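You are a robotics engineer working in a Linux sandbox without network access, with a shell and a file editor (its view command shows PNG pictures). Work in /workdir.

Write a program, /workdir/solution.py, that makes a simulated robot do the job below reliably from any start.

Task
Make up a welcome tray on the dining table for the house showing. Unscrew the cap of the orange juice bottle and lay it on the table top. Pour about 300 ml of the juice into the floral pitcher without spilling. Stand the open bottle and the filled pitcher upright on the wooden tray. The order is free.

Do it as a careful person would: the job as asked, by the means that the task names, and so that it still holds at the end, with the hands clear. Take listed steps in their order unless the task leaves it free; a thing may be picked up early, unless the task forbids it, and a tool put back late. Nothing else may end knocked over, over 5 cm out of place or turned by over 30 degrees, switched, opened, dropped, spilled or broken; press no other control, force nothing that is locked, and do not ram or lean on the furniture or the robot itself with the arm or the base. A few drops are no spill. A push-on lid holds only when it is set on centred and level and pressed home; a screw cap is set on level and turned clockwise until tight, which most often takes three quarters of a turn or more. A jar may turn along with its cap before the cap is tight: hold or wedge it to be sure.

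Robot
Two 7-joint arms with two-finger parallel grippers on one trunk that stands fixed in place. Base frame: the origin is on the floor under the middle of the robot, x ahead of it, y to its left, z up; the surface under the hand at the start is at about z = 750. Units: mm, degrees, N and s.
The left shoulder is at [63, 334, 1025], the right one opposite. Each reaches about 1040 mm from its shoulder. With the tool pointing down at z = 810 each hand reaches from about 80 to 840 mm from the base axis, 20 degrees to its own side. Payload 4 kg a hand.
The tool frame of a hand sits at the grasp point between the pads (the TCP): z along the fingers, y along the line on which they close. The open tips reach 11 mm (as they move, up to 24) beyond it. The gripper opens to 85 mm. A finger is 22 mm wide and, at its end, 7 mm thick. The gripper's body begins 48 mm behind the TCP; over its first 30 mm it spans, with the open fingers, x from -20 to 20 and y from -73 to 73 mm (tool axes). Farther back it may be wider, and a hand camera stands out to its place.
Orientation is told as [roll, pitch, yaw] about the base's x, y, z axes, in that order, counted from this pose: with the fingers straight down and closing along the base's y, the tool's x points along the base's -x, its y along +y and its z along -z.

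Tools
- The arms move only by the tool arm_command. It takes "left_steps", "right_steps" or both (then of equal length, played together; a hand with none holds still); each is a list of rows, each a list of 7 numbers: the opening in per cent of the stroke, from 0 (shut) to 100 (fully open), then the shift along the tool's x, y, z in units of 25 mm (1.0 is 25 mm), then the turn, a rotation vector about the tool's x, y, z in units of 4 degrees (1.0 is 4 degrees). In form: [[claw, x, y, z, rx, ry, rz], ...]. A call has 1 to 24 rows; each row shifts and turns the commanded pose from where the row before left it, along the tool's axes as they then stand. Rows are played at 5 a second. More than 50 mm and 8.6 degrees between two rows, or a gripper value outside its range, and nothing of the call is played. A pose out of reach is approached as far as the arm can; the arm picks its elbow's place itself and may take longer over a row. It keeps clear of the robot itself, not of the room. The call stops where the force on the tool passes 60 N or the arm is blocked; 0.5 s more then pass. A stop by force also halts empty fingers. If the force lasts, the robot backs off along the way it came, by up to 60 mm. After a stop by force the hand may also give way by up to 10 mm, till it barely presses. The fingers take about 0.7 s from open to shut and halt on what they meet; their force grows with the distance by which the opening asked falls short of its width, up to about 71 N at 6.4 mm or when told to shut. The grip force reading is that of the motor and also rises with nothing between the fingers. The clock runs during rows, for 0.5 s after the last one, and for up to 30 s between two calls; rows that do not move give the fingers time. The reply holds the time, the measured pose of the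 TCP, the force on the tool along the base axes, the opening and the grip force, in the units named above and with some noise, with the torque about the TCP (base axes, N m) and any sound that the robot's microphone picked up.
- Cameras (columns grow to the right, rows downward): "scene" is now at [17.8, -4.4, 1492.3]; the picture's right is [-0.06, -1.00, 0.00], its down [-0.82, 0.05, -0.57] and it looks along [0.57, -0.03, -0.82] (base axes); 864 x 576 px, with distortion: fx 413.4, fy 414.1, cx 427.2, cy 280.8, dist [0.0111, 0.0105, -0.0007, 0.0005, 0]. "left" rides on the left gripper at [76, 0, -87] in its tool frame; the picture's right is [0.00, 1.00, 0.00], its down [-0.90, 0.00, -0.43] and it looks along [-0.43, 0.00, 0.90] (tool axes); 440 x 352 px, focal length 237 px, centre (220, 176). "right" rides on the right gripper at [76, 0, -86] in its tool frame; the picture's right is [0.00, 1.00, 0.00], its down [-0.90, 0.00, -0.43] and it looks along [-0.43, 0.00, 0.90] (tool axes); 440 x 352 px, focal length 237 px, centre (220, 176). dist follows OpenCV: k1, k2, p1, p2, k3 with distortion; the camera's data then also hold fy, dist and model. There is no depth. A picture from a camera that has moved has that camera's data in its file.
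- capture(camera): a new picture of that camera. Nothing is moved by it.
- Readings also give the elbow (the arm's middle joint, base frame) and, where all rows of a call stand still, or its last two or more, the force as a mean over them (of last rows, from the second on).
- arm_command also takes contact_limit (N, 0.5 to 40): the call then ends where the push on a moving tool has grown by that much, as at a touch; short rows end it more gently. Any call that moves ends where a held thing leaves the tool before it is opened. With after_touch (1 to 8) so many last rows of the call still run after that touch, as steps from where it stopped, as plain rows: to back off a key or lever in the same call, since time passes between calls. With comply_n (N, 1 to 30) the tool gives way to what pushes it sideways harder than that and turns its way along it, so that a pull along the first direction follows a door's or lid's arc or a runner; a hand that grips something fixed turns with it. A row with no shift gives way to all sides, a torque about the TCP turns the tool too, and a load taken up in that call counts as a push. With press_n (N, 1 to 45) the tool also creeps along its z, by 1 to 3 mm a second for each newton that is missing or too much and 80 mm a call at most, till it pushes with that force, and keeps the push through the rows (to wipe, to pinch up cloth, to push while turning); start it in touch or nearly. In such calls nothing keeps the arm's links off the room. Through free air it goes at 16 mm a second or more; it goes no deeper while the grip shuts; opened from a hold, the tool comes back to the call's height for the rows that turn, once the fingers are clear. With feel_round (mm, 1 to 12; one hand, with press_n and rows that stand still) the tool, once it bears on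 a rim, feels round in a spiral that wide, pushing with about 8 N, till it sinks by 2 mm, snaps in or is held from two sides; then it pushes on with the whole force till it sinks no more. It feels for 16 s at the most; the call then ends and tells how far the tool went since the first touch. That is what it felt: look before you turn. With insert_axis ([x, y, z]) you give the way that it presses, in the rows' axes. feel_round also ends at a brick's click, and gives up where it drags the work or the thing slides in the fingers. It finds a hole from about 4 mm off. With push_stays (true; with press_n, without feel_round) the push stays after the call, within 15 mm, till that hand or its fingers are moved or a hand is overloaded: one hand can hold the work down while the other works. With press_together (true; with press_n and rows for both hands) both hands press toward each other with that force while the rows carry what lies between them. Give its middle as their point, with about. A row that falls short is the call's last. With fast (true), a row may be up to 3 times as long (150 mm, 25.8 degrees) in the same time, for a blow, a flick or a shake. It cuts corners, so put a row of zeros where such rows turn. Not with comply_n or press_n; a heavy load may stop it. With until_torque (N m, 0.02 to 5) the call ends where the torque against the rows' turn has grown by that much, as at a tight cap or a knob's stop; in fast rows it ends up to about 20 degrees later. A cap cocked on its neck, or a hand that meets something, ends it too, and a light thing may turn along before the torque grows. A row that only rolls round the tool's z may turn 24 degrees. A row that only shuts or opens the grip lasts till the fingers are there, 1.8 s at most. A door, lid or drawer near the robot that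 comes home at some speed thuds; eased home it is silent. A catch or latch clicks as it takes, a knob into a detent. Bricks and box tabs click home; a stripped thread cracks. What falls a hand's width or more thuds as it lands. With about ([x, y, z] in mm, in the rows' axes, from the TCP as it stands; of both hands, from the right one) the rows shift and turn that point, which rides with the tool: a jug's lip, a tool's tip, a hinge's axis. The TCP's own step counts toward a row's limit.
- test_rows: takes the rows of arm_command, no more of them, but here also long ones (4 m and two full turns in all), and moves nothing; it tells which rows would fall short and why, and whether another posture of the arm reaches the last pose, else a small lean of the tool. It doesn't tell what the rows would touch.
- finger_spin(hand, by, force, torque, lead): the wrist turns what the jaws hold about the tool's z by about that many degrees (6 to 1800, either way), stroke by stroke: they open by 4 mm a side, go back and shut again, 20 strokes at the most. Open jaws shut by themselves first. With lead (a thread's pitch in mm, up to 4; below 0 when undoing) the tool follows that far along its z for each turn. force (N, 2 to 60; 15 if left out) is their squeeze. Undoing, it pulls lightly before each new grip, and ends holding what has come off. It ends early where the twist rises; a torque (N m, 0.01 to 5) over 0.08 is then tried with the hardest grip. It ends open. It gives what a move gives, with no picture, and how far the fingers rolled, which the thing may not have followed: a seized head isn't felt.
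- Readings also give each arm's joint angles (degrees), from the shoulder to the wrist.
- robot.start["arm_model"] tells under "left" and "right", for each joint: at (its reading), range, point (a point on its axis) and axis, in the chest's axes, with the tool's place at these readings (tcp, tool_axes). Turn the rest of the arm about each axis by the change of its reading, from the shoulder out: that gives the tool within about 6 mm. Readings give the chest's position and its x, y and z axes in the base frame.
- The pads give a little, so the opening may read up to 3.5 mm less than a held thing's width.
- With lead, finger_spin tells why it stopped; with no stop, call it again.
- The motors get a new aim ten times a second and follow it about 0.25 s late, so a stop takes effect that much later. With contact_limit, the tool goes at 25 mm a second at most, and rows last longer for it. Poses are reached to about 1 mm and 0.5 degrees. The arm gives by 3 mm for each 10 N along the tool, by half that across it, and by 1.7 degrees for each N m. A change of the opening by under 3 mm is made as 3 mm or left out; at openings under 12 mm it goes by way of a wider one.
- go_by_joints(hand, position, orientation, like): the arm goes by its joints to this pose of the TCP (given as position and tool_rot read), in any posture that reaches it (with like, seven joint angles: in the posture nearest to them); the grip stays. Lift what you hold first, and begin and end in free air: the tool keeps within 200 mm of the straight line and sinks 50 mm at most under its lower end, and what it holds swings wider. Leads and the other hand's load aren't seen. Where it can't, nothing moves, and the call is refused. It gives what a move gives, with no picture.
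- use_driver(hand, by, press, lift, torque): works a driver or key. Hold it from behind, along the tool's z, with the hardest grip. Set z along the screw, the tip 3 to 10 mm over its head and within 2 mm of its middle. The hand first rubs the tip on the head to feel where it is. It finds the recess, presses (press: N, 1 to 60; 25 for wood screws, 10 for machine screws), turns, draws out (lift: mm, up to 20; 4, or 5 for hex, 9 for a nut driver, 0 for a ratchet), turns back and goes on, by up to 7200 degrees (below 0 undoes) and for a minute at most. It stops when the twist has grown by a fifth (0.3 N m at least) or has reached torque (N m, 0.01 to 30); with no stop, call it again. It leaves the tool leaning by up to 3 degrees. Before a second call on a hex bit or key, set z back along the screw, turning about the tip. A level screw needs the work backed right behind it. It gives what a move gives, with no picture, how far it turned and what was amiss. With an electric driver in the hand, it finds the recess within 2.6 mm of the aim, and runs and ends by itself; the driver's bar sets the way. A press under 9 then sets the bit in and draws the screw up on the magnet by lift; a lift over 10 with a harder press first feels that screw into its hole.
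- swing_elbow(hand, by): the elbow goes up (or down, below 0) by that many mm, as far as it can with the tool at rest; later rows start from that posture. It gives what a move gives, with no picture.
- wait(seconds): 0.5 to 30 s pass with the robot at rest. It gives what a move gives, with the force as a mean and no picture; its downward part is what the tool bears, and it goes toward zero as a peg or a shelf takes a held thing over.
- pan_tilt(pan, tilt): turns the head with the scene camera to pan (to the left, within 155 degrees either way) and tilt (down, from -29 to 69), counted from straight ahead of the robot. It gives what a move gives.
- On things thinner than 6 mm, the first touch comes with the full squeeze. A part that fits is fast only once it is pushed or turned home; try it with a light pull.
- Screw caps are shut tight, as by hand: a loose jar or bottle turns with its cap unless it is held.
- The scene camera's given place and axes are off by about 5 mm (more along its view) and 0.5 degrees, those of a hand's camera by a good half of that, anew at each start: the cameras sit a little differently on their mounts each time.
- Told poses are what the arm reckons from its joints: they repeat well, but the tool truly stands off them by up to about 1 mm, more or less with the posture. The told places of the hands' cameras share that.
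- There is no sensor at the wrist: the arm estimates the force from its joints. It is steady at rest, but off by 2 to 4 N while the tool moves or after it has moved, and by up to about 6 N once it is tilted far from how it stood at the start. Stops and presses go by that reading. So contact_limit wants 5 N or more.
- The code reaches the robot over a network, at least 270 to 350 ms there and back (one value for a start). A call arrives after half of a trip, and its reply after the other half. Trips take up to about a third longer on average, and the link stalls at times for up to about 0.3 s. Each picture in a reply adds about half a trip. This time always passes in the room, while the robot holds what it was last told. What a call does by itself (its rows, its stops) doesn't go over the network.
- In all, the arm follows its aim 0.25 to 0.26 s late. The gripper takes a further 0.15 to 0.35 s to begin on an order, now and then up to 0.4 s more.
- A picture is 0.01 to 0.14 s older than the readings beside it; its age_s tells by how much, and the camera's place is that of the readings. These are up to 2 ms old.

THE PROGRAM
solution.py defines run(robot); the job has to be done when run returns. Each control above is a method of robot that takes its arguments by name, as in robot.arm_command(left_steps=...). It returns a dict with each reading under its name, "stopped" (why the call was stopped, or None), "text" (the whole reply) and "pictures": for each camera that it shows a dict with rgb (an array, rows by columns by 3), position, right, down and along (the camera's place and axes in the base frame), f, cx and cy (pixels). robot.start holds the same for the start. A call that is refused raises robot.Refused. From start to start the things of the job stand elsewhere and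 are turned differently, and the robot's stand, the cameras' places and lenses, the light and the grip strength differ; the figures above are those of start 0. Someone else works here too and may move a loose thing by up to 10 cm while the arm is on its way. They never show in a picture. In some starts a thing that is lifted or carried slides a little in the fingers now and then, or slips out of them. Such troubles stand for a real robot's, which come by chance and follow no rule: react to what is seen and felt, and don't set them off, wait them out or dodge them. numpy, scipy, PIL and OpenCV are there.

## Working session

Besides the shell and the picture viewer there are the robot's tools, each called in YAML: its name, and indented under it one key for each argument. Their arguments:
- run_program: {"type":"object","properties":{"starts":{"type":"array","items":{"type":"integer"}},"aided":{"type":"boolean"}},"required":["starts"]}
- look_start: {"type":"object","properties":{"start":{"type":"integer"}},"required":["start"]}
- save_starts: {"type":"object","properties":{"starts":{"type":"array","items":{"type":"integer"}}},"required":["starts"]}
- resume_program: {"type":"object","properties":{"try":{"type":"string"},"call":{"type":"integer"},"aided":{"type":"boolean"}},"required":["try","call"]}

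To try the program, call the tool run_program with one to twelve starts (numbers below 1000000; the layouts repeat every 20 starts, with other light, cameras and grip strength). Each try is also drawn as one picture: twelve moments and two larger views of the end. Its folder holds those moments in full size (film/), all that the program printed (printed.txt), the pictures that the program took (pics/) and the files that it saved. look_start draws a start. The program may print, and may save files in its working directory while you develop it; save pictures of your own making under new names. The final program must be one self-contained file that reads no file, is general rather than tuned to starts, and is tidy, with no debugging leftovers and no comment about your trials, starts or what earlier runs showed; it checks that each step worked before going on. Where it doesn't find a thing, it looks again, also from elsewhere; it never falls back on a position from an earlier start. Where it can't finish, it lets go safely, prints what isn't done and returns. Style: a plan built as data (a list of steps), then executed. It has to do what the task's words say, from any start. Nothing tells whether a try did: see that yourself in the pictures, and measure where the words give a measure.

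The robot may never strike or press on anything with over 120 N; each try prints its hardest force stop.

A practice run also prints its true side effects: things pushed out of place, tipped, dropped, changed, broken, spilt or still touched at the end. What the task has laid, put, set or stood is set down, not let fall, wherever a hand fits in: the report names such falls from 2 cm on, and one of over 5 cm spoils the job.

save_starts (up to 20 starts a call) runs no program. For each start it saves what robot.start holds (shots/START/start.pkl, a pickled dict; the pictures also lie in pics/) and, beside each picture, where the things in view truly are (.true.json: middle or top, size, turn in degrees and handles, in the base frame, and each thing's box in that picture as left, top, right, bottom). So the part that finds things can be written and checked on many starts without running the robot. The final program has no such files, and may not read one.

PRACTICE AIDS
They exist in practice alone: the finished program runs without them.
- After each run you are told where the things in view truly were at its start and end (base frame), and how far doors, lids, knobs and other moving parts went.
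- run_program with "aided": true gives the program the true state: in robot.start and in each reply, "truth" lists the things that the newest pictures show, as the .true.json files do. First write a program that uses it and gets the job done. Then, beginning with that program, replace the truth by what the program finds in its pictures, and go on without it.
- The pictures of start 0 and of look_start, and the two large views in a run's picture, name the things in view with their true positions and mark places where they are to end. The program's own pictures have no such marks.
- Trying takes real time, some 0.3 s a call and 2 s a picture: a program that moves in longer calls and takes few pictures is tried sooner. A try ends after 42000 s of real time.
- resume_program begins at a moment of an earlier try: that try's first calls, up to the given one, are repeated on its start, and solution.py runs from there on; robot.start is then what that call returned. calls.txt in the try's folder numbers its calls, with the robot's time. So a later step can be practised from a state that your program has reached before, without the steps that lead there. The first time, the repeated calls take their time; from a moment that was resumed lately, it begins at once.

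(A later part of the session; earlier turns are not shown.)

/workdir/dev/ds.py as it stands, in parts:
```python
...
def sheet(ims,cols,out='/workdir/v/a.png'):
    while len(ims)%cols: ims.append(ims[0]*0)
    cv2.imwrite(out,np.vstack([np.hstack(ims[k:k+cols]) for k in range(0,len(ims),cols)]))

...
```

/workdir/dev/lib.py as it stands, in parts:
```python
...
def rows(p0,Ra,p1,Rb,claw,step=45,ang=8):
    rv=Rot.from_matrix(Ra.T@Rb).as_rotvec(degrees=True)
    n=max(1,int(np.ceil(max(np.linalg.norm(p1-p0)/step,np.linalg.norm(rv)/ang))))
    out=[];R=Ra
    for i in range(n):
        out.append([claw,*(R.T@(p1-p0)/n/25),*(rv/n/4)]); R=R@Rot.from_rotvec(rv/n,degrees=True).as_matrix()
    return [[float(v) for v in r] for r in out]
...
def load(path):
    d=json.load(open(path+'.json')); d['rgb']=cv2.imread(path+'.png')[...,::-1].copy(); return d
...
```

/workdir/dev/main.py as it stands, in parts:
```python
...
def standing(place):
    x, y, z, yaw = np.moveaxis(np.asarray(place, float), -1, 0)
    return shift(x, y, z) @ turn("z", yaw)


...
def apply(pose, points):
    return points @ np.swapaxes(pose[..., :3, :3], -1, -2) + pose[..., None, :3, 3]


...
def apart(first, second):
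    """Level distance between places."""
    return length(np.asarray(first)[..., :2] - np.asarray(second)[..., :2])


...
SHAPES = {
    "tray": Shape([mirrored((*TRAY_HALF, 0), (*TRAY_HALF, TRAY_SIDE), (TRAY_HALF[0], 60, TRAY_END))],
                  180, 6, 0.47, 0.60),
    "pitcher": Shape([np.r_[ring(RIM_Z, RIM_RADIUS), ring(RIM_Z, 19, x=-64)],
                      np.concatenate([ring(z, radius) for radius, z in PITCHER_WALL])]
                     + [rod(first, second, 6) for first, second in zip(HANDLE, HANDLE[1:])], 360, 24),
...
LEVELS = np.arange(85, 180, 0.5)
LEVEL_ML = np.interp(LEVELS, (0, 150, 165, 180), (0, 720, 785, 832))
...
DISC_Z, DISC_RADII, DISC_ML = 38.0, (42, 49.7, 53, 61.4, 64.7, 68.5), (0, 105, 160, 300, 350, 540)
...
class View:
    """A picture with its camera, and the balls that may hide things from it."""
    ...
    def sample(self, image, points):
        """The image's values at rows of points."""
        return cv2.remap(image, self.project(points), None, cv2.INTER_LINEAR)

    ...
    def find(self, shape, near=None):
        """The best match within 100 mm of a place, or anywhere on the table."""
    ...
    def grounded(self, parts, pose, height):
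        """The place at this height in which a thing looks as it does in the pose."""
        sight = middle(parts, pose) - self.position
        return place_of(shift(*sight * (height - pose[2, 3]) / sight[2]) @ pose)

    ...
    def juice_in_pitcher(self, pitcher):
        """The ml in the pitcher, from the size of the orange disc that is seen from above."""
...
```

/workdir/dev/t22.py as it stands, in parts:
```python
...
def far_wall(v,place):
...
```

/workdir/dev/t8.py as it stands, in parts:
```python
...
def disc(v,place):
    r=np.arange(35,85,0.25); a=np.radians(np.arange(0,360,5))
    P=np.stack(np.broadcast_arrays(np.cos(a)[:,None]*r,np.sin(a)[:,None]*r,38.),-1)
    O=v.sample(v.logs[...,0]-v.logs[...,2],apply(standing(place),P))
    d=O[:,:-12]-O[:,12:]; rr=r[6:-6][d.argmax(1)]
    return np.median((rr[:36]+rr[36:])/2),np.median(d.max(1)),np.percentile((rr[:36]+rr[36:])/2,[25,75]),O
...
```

View /workdir/runs/017_start712/film.png

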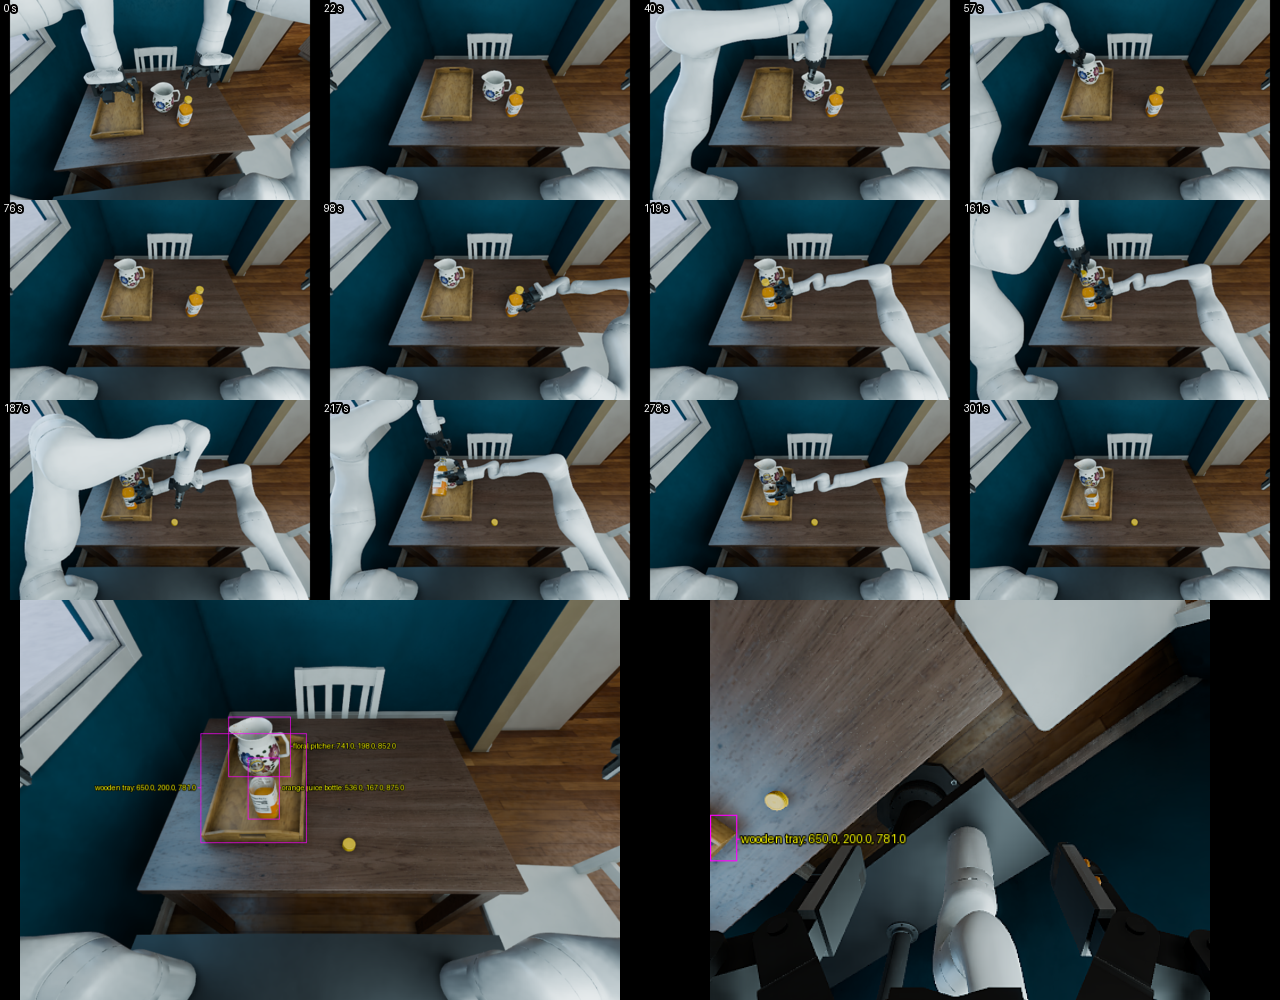

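```bash
cd /workdir; mkdir -p keep/r17; cp -r runs/017_* keep/r17/; ls runs/017_start712/film; cat runs/017_start712/printed.txt | head -20; cat runs/017_start712/pics/127_left.json; echo; cat dev/ds.py
```

```text
00_0s.png
01_22s.png
02_40s.png
03_57s.png
04_76s.png
05_98s.png
06_119s.png
07_161s.png
08_187s.png
09_217s.png
10_278s.png
11_301s.png
Next: find the tray, the pitcher and the bottle
Next: stand the pitcher on the tray
Next: find the tray, the pitcher and the bottle
Next: take hold of the shut bottle
Next: unscrew the cap
Next: put the cap down
Next: find the tray, the pitcher and the bottle
Next: pour 300 ml into the pitcher
303 ml are seen in the pitcher; 276 of 706 ml were due.
328 ml are seen in the pitcher; 300 of 708 ml were due.
Next: stand the bottle on the tray
Next: find the tray, the pitcher and the bottle
Done.
{"position": [763.4, 210.2, 1159.7], "right": [-0.12, -0.9927, 0.0061], "down": [-0.9618, 0.1178, 0.2474], "along": [-0.2463, 0.0239, -0.9689], "f": 237.3, "cx": 220.0, "cy": 176.0, "age_s": 0.105}
import sys,glob,pickle; sys.path.insert(0,'/workdir/dev')
import main as M
from main import *
from mock import truth_places
np.set_printoptions(precision=1,suppress=True,linewidth=190)
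class FakeRobot:
    def __init__(s,start): s.start=start
import copy,functools
@functools.cache
def rig_of(d):
    start=pickle.load(open(d+'/start.pk','rb'))
    if 'pictures' not in start: start=pickle.load(open(f"/workdir/shots/{d.split('start')[-1]}/start.pkl",'rb'))
    rig=Rig(FakeRobot(start)); rig.robot=None; rig.reading=without(start,'pictures'); return rig
def load(f):
    f=f[:-3] if f.endswith('.pk') else f
    m=pickle.load(open(f+'.pk','rb')); m['picture']['rgb']=cv2.imread(f+'.png')[...,::-1].copy()
    rig=copy.copy(rig_of(f.rsplit('/',1)[0])); rig.reading={**rig.reading,**m['reading']}
    for h in rig.arms: rig.opening[h]=rig.reading[h+'_grip_width']
    m['rig']=rig; m['view']=View(m['picture'],np.concatenate([rig.balls(h) for h in rig.arms]),rig.mounts[m['camera']]); m['true']=truth_places(m['truth']); m['file']=f
    return m
def files(pat,cam,caller=None):
    return [f for f in sorted(glob.glob(f'/workdir/data/{pat}/*_{cam}.pk')) if caller is None or caller in pickle.load(open(f,'rb'))['caller']]

def kind(m):
    if m['camera']=='scene': return 'scene'
    if not m['asks']: return 'dose'
    if 'pour' in m['caller']: return 'watch'
    return 'rim' if m['asks'][0][0]=='pitcher' else 'side' if abs(m['picture']['along'][2])<.72 else 'top'
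def overlay(m,name,place,zoom=3,size=420,parts=None):
    v=m['view']; pose=place if np.ndim(place)==2 else standing(place); pts,e=v.outline(parts or PARTS[name],pose,200); pts=apply(pose,pts); px=v.project(pts); sh=v.shows(pts)
    c=(px.min(0)+px.max(0))/2; zoom=(size-30)/np.ptp(px,axis=0).max()
    A=np.array([[zoom,0,size/2-zoom*c[0]],[0,zoom,size/2-zoom*c[1]]])
    im=cv2.warpAffine(m['picture']['rgb'][...,::-1],A,(size,size),flags=cv2.INTER_CUBIC).copy()
    for p,s in zip(px@A[:,:2].T+A[:,2],sh): cv2.circle(im,tuple(int(round(x)) for x in p),1,(0,255,0) if s else (0,0,255),-1)
    cv2.putText(im,m['file'].split('start')[-1],(2,12),0,0.45,(0,255,255),1)
    return im
def sheet(ims,cols,out='/workdir/v/a.png'):
    while len(ims)%cols: ims.append(ims[0]*0)
    cv2.imwrite(out,np.vstack([np.hstack(ims[k:k+cols]) for k in range(0,len(ims),cols)]))

def shot(k,cam):
    import json
    s=pickle.load(open(f'/workdir/shots/{k}/start.pkl','rb')); rig=Rig(FakeRobot(s))
    m=dict(picture=s['pictures'][cam],rig=rig,camera=cam,file=f'start{k}_{cam}',capped=True,held={},places={})
    m['view']=View(m['picture'],np.concatenate([rig.balls(h) for h in rig.arms]),rig.mounts[cam])
    m['truth']={x['name']:x for x in json.load(open(f'/workdir/shots/{k}/pics/000_{cam}.true.json'))['things']}; m['true']=truth_places(m['truth']); m['fresh']=set(m['truth'])
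    return m
```

View /workdir/runs/017_start713/film.png

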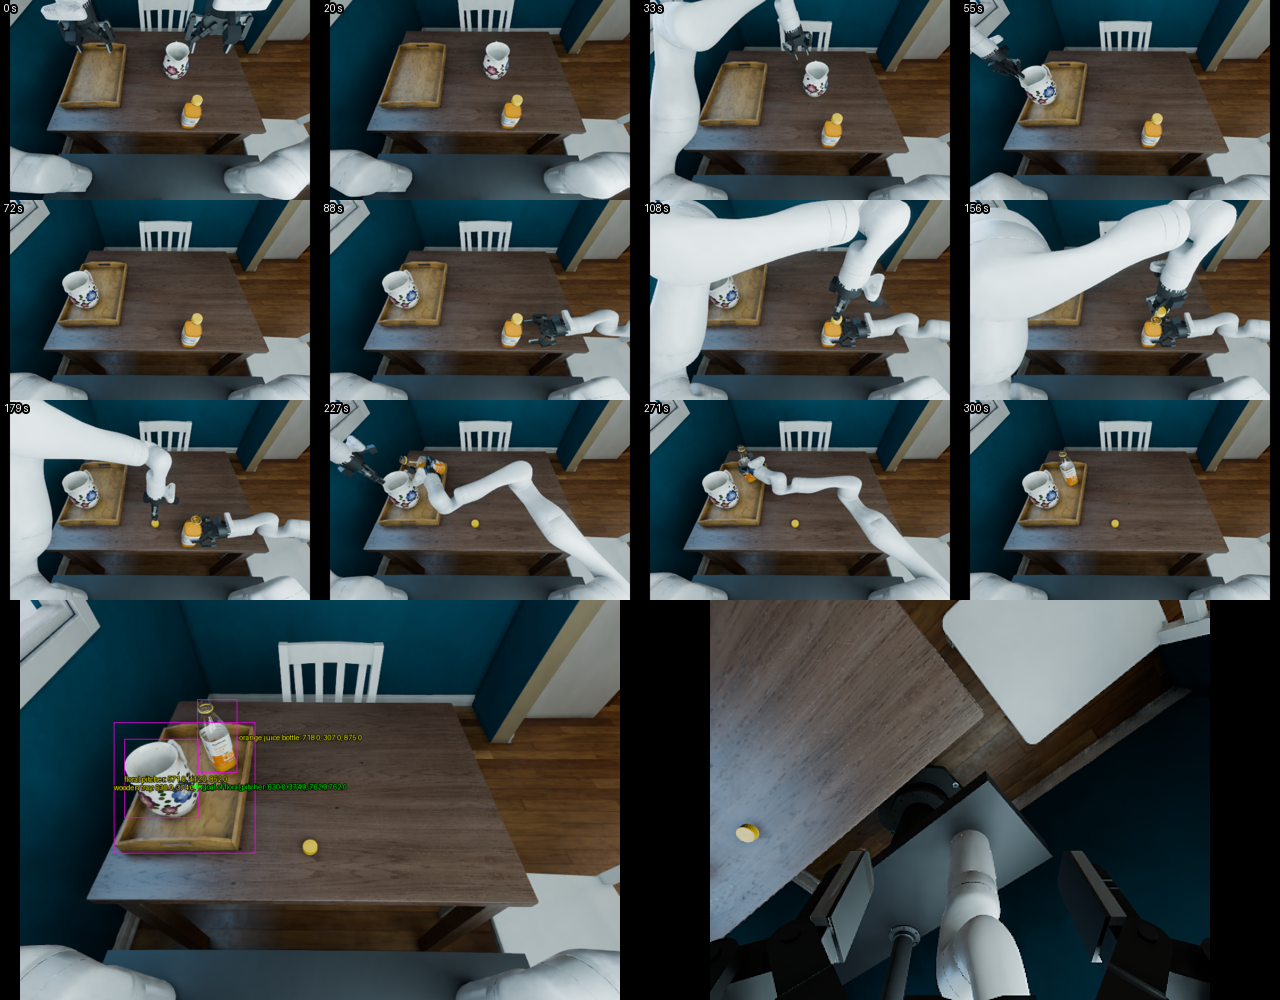

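```bash
cd /workdir; python3 - <<'E'
import cv2,numpy as np
d='runs/017_start712/'
f=cv2.imread(d+'film.png'); a=cv2.resize(f[820:980,1020:1180],(528,528),interpolation=cv2.INTER_CUBIC)
r=cv2.imread(d+'pics/000_right.png'); r=cv2.resize(r,(500,400)); b=cv2.resize(r[220:380,310:470],(528,528),interpolation=cv2.INTER_CUBIC)
c=[cv2.resize(cv2.imread(d+f'pics/{n}_left.png')[:,44:396],(528,528),interpolation=cv2.INTER_CUBIC) for n in ('126','136')]
cv2.imwrite('v/a.png',np.vstack([np.hstack([a,b]),np.hstack(c)]))
E
```

```text
(no output)
```

View /workdir/v/a.png

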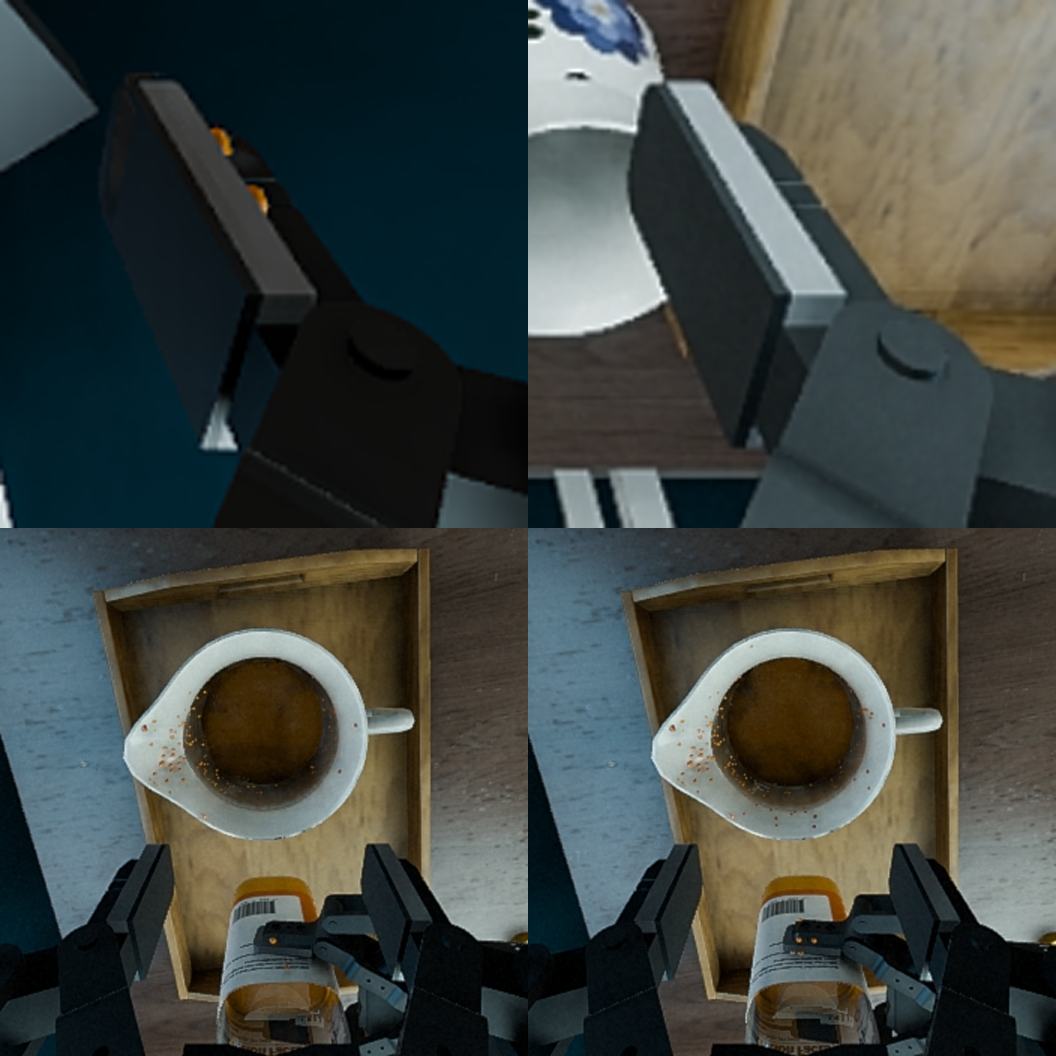

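```bash
cd /workdir; cat > dev/t29.py <<'E'
"""Amount check for unaided runs: the level left in the bottle in the last scene picture, with end-state crops."""
from t22 import *
import json
def pic(f):
    p=json.load(open(f[:-4]+'.json')); p['rgb']=cv2.imread(f)[...,::-1].copy(); return p
ims=[]
for d in sorted(glob.glob('/workdir/'+sys.argv[1])):
    p=pic(sorted(glob.glob(d+'/pics/*_scene.png'))[-1]); v=View(p); log=open(d+'/printed.txt').read()
    S=SHAPES['open bottle']; place=v.grounded(S.parts,v.find(S).pose,759.)
    zs,pts,top,j,j2=far_wall(v,place); rows=re.findall(r'(\d+) ml are seen.*?(\d+) of (\d+)',log); L0=np.interp(float(rows[-1][2]),LEVEL_ML,LEVELS)
    print(d.split('start')[-1],place[:2],'level',round(L0,1),'top',top,'poured',round(4.8*(L0-(134.5-top+j))),round(4.8*(L0-(134.5-top+j2))),'seen/due/of',rows)
    bgr=np.ascontiguousarray(p['rgb'][...,::-1]); im=cv2.resize(v.sample(bgr,pts)[::-1],(120,480))
    for z in (top,j,j2): y=int((160-z)*4)-1; cv2.line(im,(0,y),(25,y),(255,0,0),1)
    cv2.putText(im,d.split('start')[-1],(30,14),0,0.5,(0,0,255),1); ims.append(im)
sheet(ims,min(12,len(ims)))
E
cd dev; python3 t29.py "runs/017*"
```

```text
712 [527.5 164.1] level 147.5 top 135.5 poured 336 317 seen/due/of [('303', '276', '706'), ('328', '300', '708')]
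713 [728.9 307.5] level 137.5 top 139.0 poured 295 305 seen/due/of [('220', '230', '660'), ('301', '300', '660')]
```

View /workdir/v/a.png

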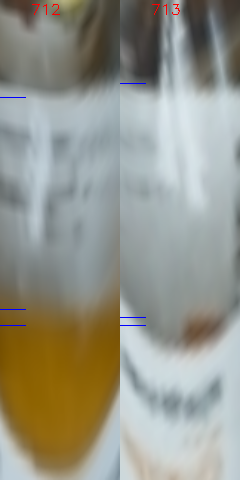

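run_program:
  starts: [714,715,716,717,718,719,704,708,709,711]

```text
start 714: the program ran to its end; ended at 354 s after 138 calls; force stops 0; side effects: none; picture: runs/018_start714/film.png
truly, at the start (base frame, mm): orange juice bottle middle [374.0, -218.0, 866.0], turned -146.0 degrees; dining table top top [670.0, -40.0, 750.0], turned 90.0 degrees; floral pitcher middle [559.0, -314.0, 843.0], turned -53.0 degrees; wooden tray middle [650.0, 200.0, 781.0], turned 0.0 degrees; lid middle [374.0, -218.0, 979.0], turned -147.0 degrees
truly, at the end (base frame, mm): orange juice bottle middle [735.0, 159.0, 875.0], turned -104.0 degrees; dining table top top [670.0, -40.0, 750.0], turned 90.0 degrees; floral pitcher middle [569.0, 218.0, 852.0], turned -52.0 degrees; wooden tray middle [650.0, 200.0, 781.0], turned 0.0 degrees
Next: find the tray, the pitcher and the bottle
Next: stand the pitcher on the tray
Next: find the tray, the pitcher and the bottle
Next: take hold of the shut bottle
Next: find the tray, the pitcher and the bottle
Next: take hold of the shut bottle
Next: unscrew the cap
Next: put the cap down
Next: find the tray, the pitcher and the bottle
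Next: pour 300 ml into the pitcher
278 ml are seen in the pitcher; 278 of 708 ml were due.
315 ml are seen in the pitcher; 300 of 708 ml were due.
Next: stand the bottle on the tray
Next: find the tray, the pitcher and the bottle
Done.

start 715: the program ran to its end; ended at 304 s after 116 calls; force stops 0; side effects: none; picture: runs/018_start715/film.png
truly, at the start (base frame, mm): orange juice bottle middle [437.0, -21.0, 866.0], turned 168.0 degrees; dining table top top [670.0, -40.0, 750.0], turned 90.0 degrees; floral pitcher middle [608.0, -144.0, 843.0], turned 92.0 degrees; wooden tray middle [650.0, 200.0, 781.0], turned 0.0 degrees; lid middle [437.0, -21.0, 979.0], turned 168.0 degrees
truly, at the end (base frame, mm): orange juice bottle middle [556.0, 235.0, 875.0], turned 171.0 degrees; dining table top top [670.0, -40.0, 750.0], turned 90.0 degrees; floral pitcher middle [754.0, 205.0, 852.0], turned 90.0 degrees; wooden tray middle [650.0, 200.0, 781.0], turned 0.0 degrees
Next: find the tray, the pitcher and the bottle
Next: stand the pitcher on the tray
Next: find the tray, the pitcher and the bottle
Next: take hold of the shut bottle
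Next: unscrew the cap
Next: put the cap down
Next: find the tray, the pitcher and the bottle
Next: pour 300 ml into the pitcher
185 ml are seen in the pitcher; 196 of 626 ml were due.
300 ml are seen in the pitcher; 300 of 626 ml were due.
Next: stand the bottle on the tray
Next: find the tray, the pitcher and the bottle
Done.

start 716: the program ran to its end; ended at 299 s after 119 calls; force stops 0; side effects: none; picture: runs/018_start716/film.png
truly, at the start (base frame, mm): orange juice bottle middle [373.0, -188.0, 866.0], turned -107.0 degrees; dining table top top [620.0, -90.0, 750.0], turned 90.0 degrees; floral pitcher middle [565.0, -290.0, 843.0], turned 88.0 degrees; wooden tray middle [600.0, 150.0, 781.0], turned 0.0 degrees; lid middle [373.0, -188.0, 979.0], turned -107.0 degrees
truly, at the end (base frame, mm): orange juice bottle middle [482.0, 109.0, 875.0], turned -70.0 degrees; dining table top top [620.0, -90.0, 750.0], turned 90.0 degrees; floral pitcher middle [678.0, 128.0, 852.0], turned 124.0 degrees; wooden tray middle [600.0, 150.0, 781.0], turned 0.0 degrees
Next: find the tray, the pitcher and the bottle
Next: stand the pitcher on the tray
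Next: find the tray, the pitcher and the bottle
Next: take hold of the shut bottle
Next: unscrew the cap
Next: put the cap down
Next: find the tray, the pitcher and the bottle
Next: pour 300 ml into the pitcher
260 ml are seen in the pitcher; 264 of 694 ml were due.
320 ml are seen in the pitcher; 300 of 694 ml were due.
Next: stand the bottle on the tray
Next: find the tray, the pitcher and the bottle
Done.

start 717: the program ran to its end; ended at 292 s after 126 calls; force stops 0; side effects: none; picture: runs/018_start717/film.png
truly, at the start (base frame, mm): orange juice bottle middle [313.0, 24.0, 866.0], turned -13.0 degrees; dining table top top [670.0, -40.0, 750.0], turned 90.0 degrees; floral pitcher middle [423.0, -153.0, 843.0], turned 42.0 degrees; wooden tray middle [590.0, 365.0, 781.0], turned -13.0 degrees; lid middle [313.0, 24.0, 979.0], turned -13.0 degrees
truly, at the end (base frame, mm): orange juice bottle middle [513.0, 410.0, 875.0], turned -12.0 degrees; dining table top top [670.0, -40.0, 750.0], turned 90.0 degrees; floral pitcher middle [693.0, 318.0, 852.0], turned 44.0 degrees; wooden tray middle [590.0, 365.0, 781.0], turned -13.0 degrees
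Next: find the tray, the pitcher and the bottle
Next: stand the pitcher on the tray
Next: find the tray, the pitcher and the bottle
Next: take hold of the shut bottle
Next: find the tray, the pitcher and the bottle
Next: take hold of the shut bottle
Next: unscrew the cap
Next: put the cap down
Next: find the tray, the pitcher and the bottle
Next: pour 300 ml into the pitcher
291 ml are seen in the pitcher; 288 of 718 ml were due.
Next: stand the bottle on the tray
Next: find the tray, the pitcher and the bottle
Done.

start 718: the program ran to its end; ended at 353 s after 136 calls; force stops 0; side effects: none; picture: runs/018_start718/film.png
truly, at the start (base frame, mm): orange juice bottle middle [492.0, -149.0, 866.0], turned -44.0 degrees; dining table top top [670.0, -40.0, 750.0], turned 90.0 degrees; floral pitcher middle [666.0, -150.0, 843.0], turned 0.0 degrees; wooden tray middle [650.0, 200.0, 781.0], turned 0.0 degrees; lid middle [492.0, -149.0, 979.0], turned -44.0 degrees
truly, at the end (base frame, mm): orange juice bottle middle [551.0, 227.0, 875.0], turned -9.0 degrees; dining table top top [670.0, -40.0, 750.0], turned 90.0 degrees; floral pitcher middle [760.0, 191.0, 852.0], turned 26.0 degrees; wooden tray middle [650.0, 200.0, 781.0], turned 0.0 degrees
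Next: find the tray, the pitcher and the bottle
Next: stand the pitcher on the tray
Next: find the tray, the pitcher and the bottle
Next: take hold of the shut bottle
Next: find the tray, the pitcher and the bottle
Next: take hold of the shut bottle
Next: unscrew the cap
Next: put the cap down
Next: find the tray, the pitcher and the bottle
Next: pour 300 ml into the pitcher
163 ml are seen in the pitcher; 158 of 588 ml were due.
306 ml are seen in the pitcher; 300 of 588 ml were due.
Next: stand the bottle on the tray
Next: find the tray, the pitcher and the bottle
Done.

start 719: the program ran to its end; ended at 345 s after 137 calls; force stops 0; side effects: none; picture: runs/018_start719/film.png
truly, at the start (base frame, mm): orange juice bottle middle [357.0, -5.0, 866.0], turned 148.0 degrees; dining table top top [670.0, 10.0, 750.0], turned 90.0 degrees; floral pitcher middle [584.0, -234.0, 843.0], turned -45.0 degrees; wooden tray middle [593.0, 376.0, 781.0], turned -173.0 degrees; lid middle [357.0, -5.0, 979.0], turned 148.0 degrees
truly, at the end (base frame, mm): orange juice bottle middle [491.0, 334.0, 875.0], turned 86.0 degrees; dining table top top [670.0, 10.0, 750.0], turned 90.0 degrees; floral pitcher middle [702.0, 340.0, 852.0], turned -40.0 degrees; wooden tray middle [593.0, 376.0, 781.0], turned -173.0 degrees
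Next: find the tray, the pitcher and the bottle
Next: stand the pitcher on the tray
Next: find the tray, the pitcher and the bottle
Next: take hold of the shut bottle
Next: find the tray, the pitcher and the bottle
Next: take hold of the shut bottle
Next: unscrew the cap
Next: put the cap down
Next: find the tray, the pitcher and the bottle
Next: pour 300 ml into the pitcher
145 ml are seen in the pitcher; 146 of 576 ml were due.
304 ml are seen in the pitcher; 300 of 576 ml were due.
Next: stand the bottle on the tray
Next: find the tray, the pitcher and the bottle
Done.

start 704: the program ran to its end; ended at 314 s after 117 calls; force stops 0; side effects: none; picture: runs/018_start704/film.png
truly, at the start (base frame, mm): orange juice bottle middle [459.0, 109.0, 866.0], turned 9.0 degrees; dining table top top [670.0, 10.0, 750.0], turned 90.0 degrees; floral pitcher middle [517.0, -197.0, 843.0], turned -105.0 degrees; wooden tray middle [617.0, 382.0, 781.0], turned -13.0 degrees; lid middle [459.0, 109.0, 979.0], turned 9.0 degrees
truly, at the end (base frame, mm): orange juice bottle middle [680.0, 324.0, 875.0], turned -38.0 degrees; dining table top top [670.0, 10.0, 750.0], turned 90.0 degrees; floral pitcher middle [531.0, 417.0, 852.0], turned -89.0 degrees; wooden tray middle [617.0, 382.0, 781.0], turned -13.0 degrees
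Next: find the tray, the pitcher and the bottle
Next: stand the pitcher on the tray
Next: find the tray, the pitcher and the bottle
Next: take hold of the shut bottle
Next: unscrew the cap
Next: put the cap down
Next: find the tray, the pitcher and the bottle
Next: pour 300 ml into the pitcher
162 ml are seen in the pitcher; 165 of 595 ml were due.
311 ml are seen in the pitcher; 300 of 595 ml were due.
Next: stand the bottle on the tray
Next: find the tray, the pitcher and the bottle
Done.

start 708: the program ran to its end; ended at 359 s after 140 calls; force stops 0; side effects: none; picture: runs/018_start708/film.png
truly, at the start (base frame, mm): orange juice bottle middle [461.0, -289.0, 866.0], turned 108.0 degrees; dining table top top [670.0, -90.0, 750.0], turned 90.0 degrees; floral pitcher middle [558.0, -13.0, 843.0], turned -177.0 degrees; wooden tray middle [656.0, 243.0, 781.0], turned -178.0 degrees; lid middle [461.0, -289.0, 979.0], turned 108.0 degrees
truly, at the end (base frame, mm): orange juice bottle middle [535.0, 263.0, 875.0], turned 70.0 degrees; dining table top top [670.0, -90.0, 750.0], turned 90.0 degrees; floral pitcher middle [733.0, 228.0, 852.0], turned -169.0 degrees; wooden tray middle [656.0, 243.0, 781.0], turned -178.0 degrees
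Next: find the tray, the pitcher and the bottle
Next: stand the pitcher on the tray
Next: find the tray, the pitcher and the bottle
Next: take hold of the shut bottle
Next: find the tray, the pitcher and the bottle
Next: take hold of the shut bottle
Next: unscrew the cap
Next: put the cap down
Next: find the tray, the pitcher and the bottle
Next: pour 300 ml into the pitcher
292 ml are seen in the pitcher; 271 of 701 ml were due.
323 ml are seen in the pitcher; 300 of 701 ml were due.
Next: stand the bottle on the tray
Next: find the tray, the pitcher and the bottle
Done.

start 709: the program ran to its end; ended at 334 s after 136 calls; force stops 0; side effects: none; picture: runs/018_start709/film.png
truly, at the start (base frame, mm): orange juice bottle middle [394.0, -25.0, 866.0], turned -68.0 degrees; dining table top top [670.0, -40.0, 750.0], turned 90.0 degrees; floral pitcher middle [564.0, -341.0, 843.0], turned -18.0 degrees; wooden tray middle [650.0, 200.0, 781.0], turned 0.0 degrees; lid middle [394.0, -25.0, 979.0], turned -68.0 degrees
truly, at the end (base frame, mm): orange juice bottle middle [765.0, 177.0, 875.0], turned -107.0 degrees; dining table top top [670.0, -40.0, 750.0], turned 90.0 degrees; floral pitcher middle [571.0, 222.0, 852.0], turned -5.0 degrees; wooden tray middle [650.0, 200.0, 781.0], turned 0.0 degrees
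Next: find the tray, the pitcher and the bottle
Next: stand the pitcher on the tray
Trouble: the right hand did not get through: stopped in row 5 (right hand): the held thing left the tool; the commanded pose is now the measured one
Next: find the tray, the pitcher and the bottle
Next: stand the pitcher on the tray
Next: find the tray, the pitcher and the bottle
Next: take hold of the shut bottle
Next: unscrew the cap
Next: put the cap down
Next: find the tray, the pitcher and the bottle
Next: pour 300 ml into the pitcher
160 ml are seen in the pitcher; 187 of 617 ml were due.
298 ml are seen in the pitcher; 300 of 614 ml were due.
Next: stand the bottle on the tray
Next: find the tray, the pitcher and the bottle
Done.

start 711: the program ran to its end; ended at 347 s after 140 calls; force stops 0; side effects: none; picture: runs/018_start711/film.png
truly, at the start (base frame, mm): orange juice bottle middle [388.0, -67.0, 866.0], turned -25.0 degrees; dining table top top [670.0, 10.0, 750.0], turned 90.0 degrees; floral pitcher middle [605.0, -245.0, 843.0], turned -77.0 degrees; wooden tray middle [650.0, 250.0, 781.0], turned 0.0 degrees; lid middle [388.0, -67.0, 979.0], turned -25.0 degrees
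truly, at the end (base frame, mm): orange juice bottle middle [556.0, 260.0, 875.0], turned -8.0 degrees; dining table top top [670.0, 10.0, 750.0], turned 90.0 degrees; floral pitcher middle [759.0, 204.0, 852.0], turned -73.0 degrees; wooden tray middle [650.0, 250.0, 781.0], turned 0.0 degrees
Next: find the tray, the pitcher and the bottle
Next: stand the pitcher on the tray
Next: find the tray, the pitcher and the bottle
Next: take hold of the shut bottle
Next: find the tray, the pitcher and the bottle
Next: take hold of the shut bottle
Next: unscrew the cap
Next: put the cap down
Next: find the tray, the pitcher and the bottle
Next: pour 300 ml into the pitcher
116 ml are seen in the pitcher; 108 of 538 ml were due.
321 ml are seen in the pitcher; 300 of 538 ml were due.
Next: stand the bottle on the tray
Next: find the tray, the pitcher and the bottle
Done.
```

```bash
cd /workdir; mkdir -p keep/r18; cp -r runs/018_* keep/r18/; python3 - <<'E'
import cv2,numpy as np,glob
ims=[]
for d in sorted(glob.glob('runs/018_*')):
    f=sorted(glob.glob(d+'/pics/*_scene.png'))[-1]; im=cv2.imread(f)[130:440,110:560].copy()
    im=cv2.resize(im,None,fx=1.1,fy=1.1,interpolation=cv2.INTER_CUBIC)
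    cv2.putText(im,d[-3:],(4,18),0,0.6,(0,255,255),2); ims.append(im)
while len(ims)%4: ims.append(ims[0]*0)
cv2.imwrite('v/b.png',np.vstack([np.hstack(ims[k:k+4]) for k in range(0,len(ims),4)]))
E
cd dev; python3 t29.py "runs/018*"
```

```text
704 [690.6 346.3] level 124.0 top 138.0 poured 355 333 seen/due/of [('162', '165', '595'), ('311', '300', '595')]
708 [530.  255.1] level 146.0 top 137.5 poured 346 334 seen/due/of [('292', '271', '701'), ('323', '300', '701')]
709 [759.1 176.9] level 127.9 top 137.0 poured 237 230 seen/due/of [('160', '187', '617'), ('298', '300', '614')]
711 [566.7 249.2] level 112.1 top 134.5 poured 224 209 seen/due/of [('116', '108', '538'), ('321', '300', '538')]
714 [732.6 145.4] level 147.5 top 138.0 poured 329 319 seen/due/of [('278', '278', '708'), ('315', '300', '708')]
715 [562.  242.5] level 130.4 top 140.5 poured 283 268 seen/due/of [('185', '196', '626'), ('300', '300', '626')]
716 [478.3 105.3] level 144.6 top 138.5 poured 348 327 seen/due/of [('260', '264', '694'), ('320', '300', '694')]
717 [522.8 405.4] level 149.6 top 145.0 poured 346 336 seen/due/of [('291', '288', '718')]
718 [554.5 218.5] level 122.5 top 139.5 poured 314 293 seen/due/of [('163', '158', '588'), ('306', '300', '588')]
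719 [487.9 327.7] level 120.0 top 137.0 poured 218 211 seen/due/of [('145', '146', '576'), ('304', '300', '576')]
```

View /workdir/v/b.png

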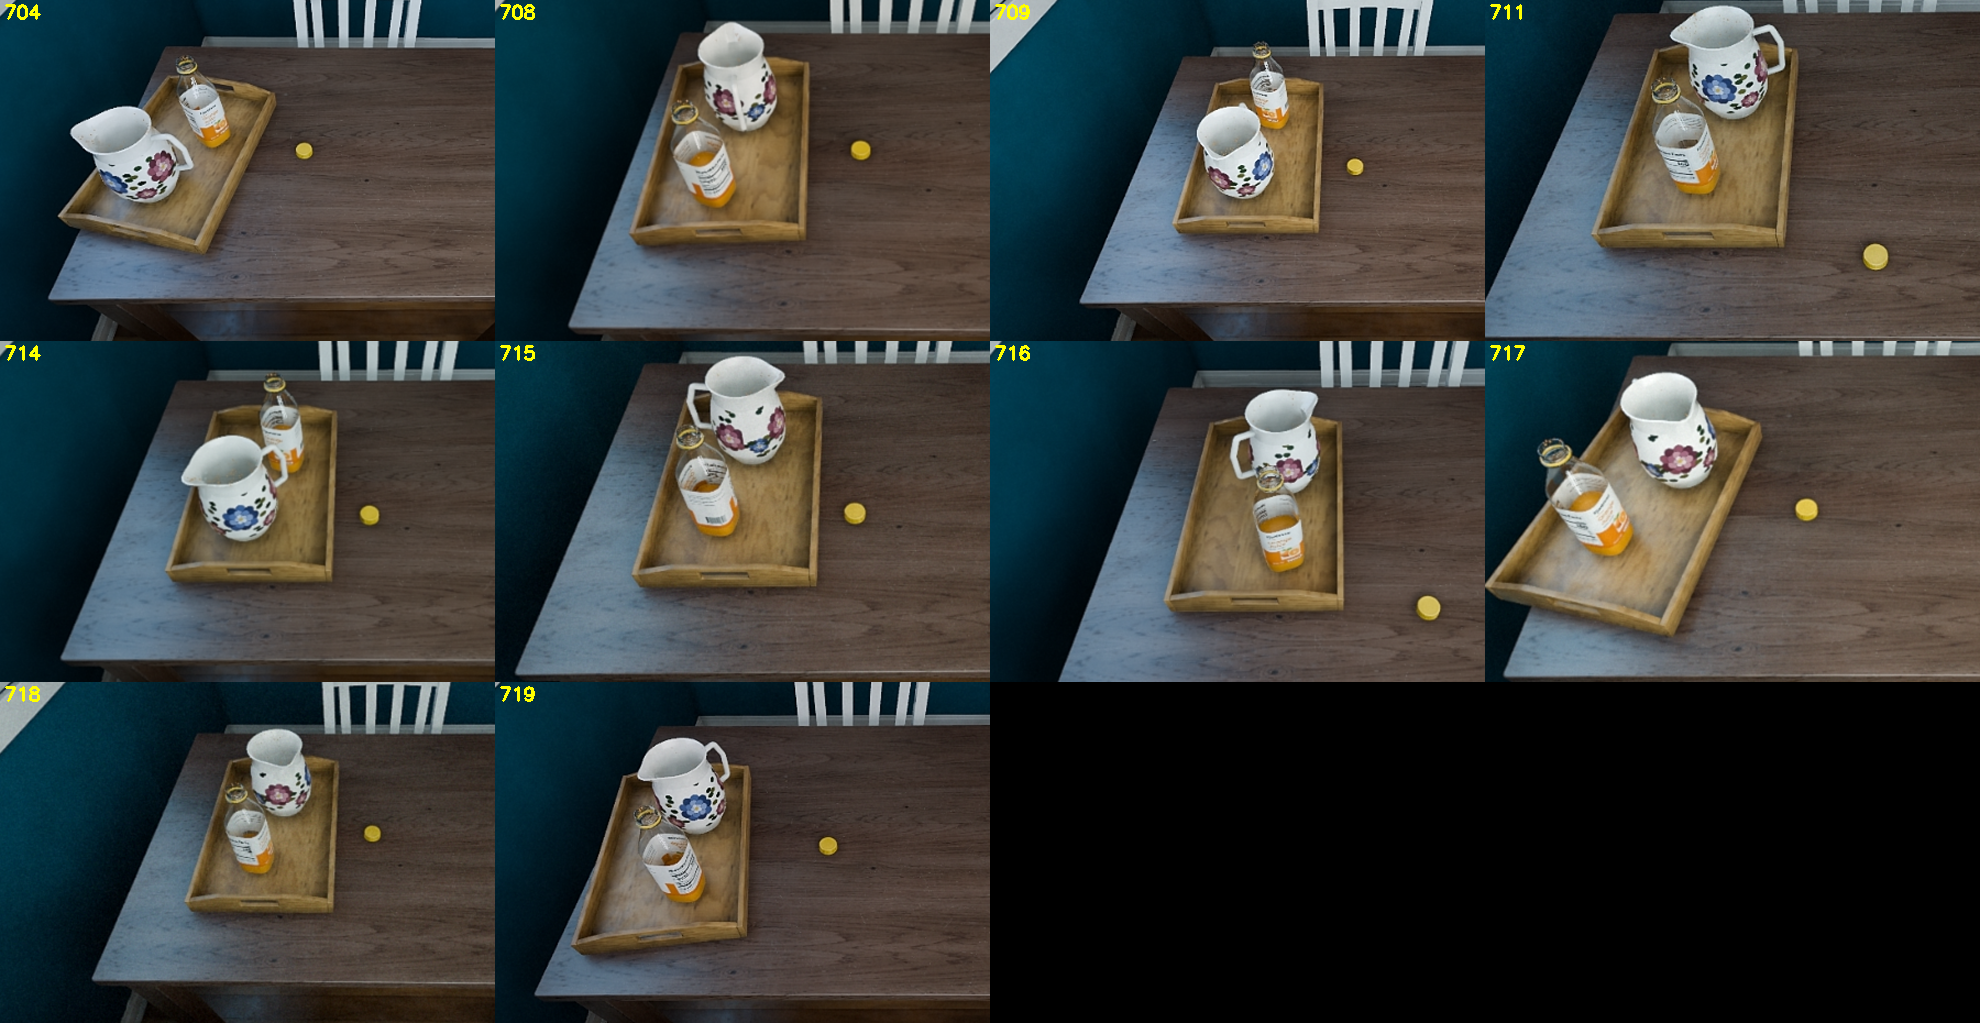

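View /workdir/v/a.png

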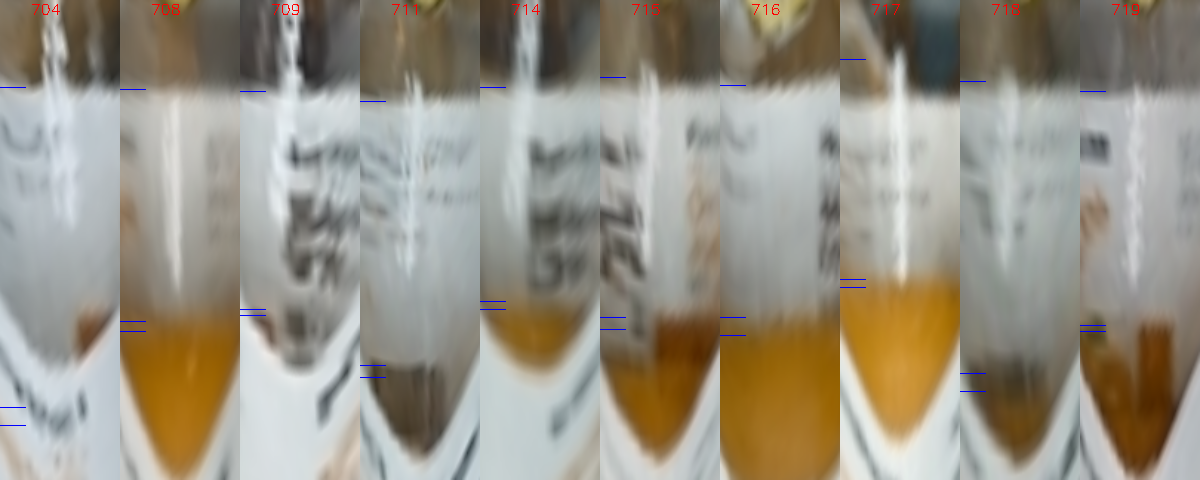

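```bash
cd /workdir; cat > dev/t30.py <<'E'
"""The last look into the pitcher of unaided runs, drawn to scale with the fitted disc."""
from ds import *
import json
def pic(f):
    p=json.load(open(f[:-4]+'.json')); p['rgb']=cv2.imread(f)[...,::-1].copy(); return p
ims=[]; S=SHAPES['pitcher']
for d in sorted(glob.glob('/workdir/'+sys.argv[1])):
    v=View(pic(sorted(glob.glob(d+'/pics/*_scene.png'))[-1])); place=v.grounded(S.parts,v.find(S).pose,759.)
    for f in sorted(glob.glob(d+'/pics/*_left.png'))[::-1]:
        p=pic(f)
        if apart(p['position'],place)<60: break
    v=View(p); place=v.grounded(S.parts,v.find(S,place).pose,759.)
    g=np.arange(-80,80,.5); X,Y=np.meshgrid(g,g)
    im=v.sample(np.ascontiguousarray(p['rgb'][...,::-1]),apply(standing(place),np.dstack([X,Y,0*X+DISC_Z]))).copy()
    ml=v.juice_in_pitcher(place); r=np.interp(ml,DISC_ML,DISC_RADII)
    for a in range(0,360,15): cv2.circle(im,(int(160+2*r*np.cos(np.radians(a))),int(160+2*r*np.sin(np.radians(a)))),1,(255,255,0),-1)
    cv2.putText(im,f"{d.split('start')[-1]} {ml:.0f} r{r:.1f}",(2,12),0,0.45,(0,0,255),1); ims.append(im)
sheet(ims,4)
E
cd dev; python3 t30.py "runs/01[78]*"
```

```text
(no output)
```

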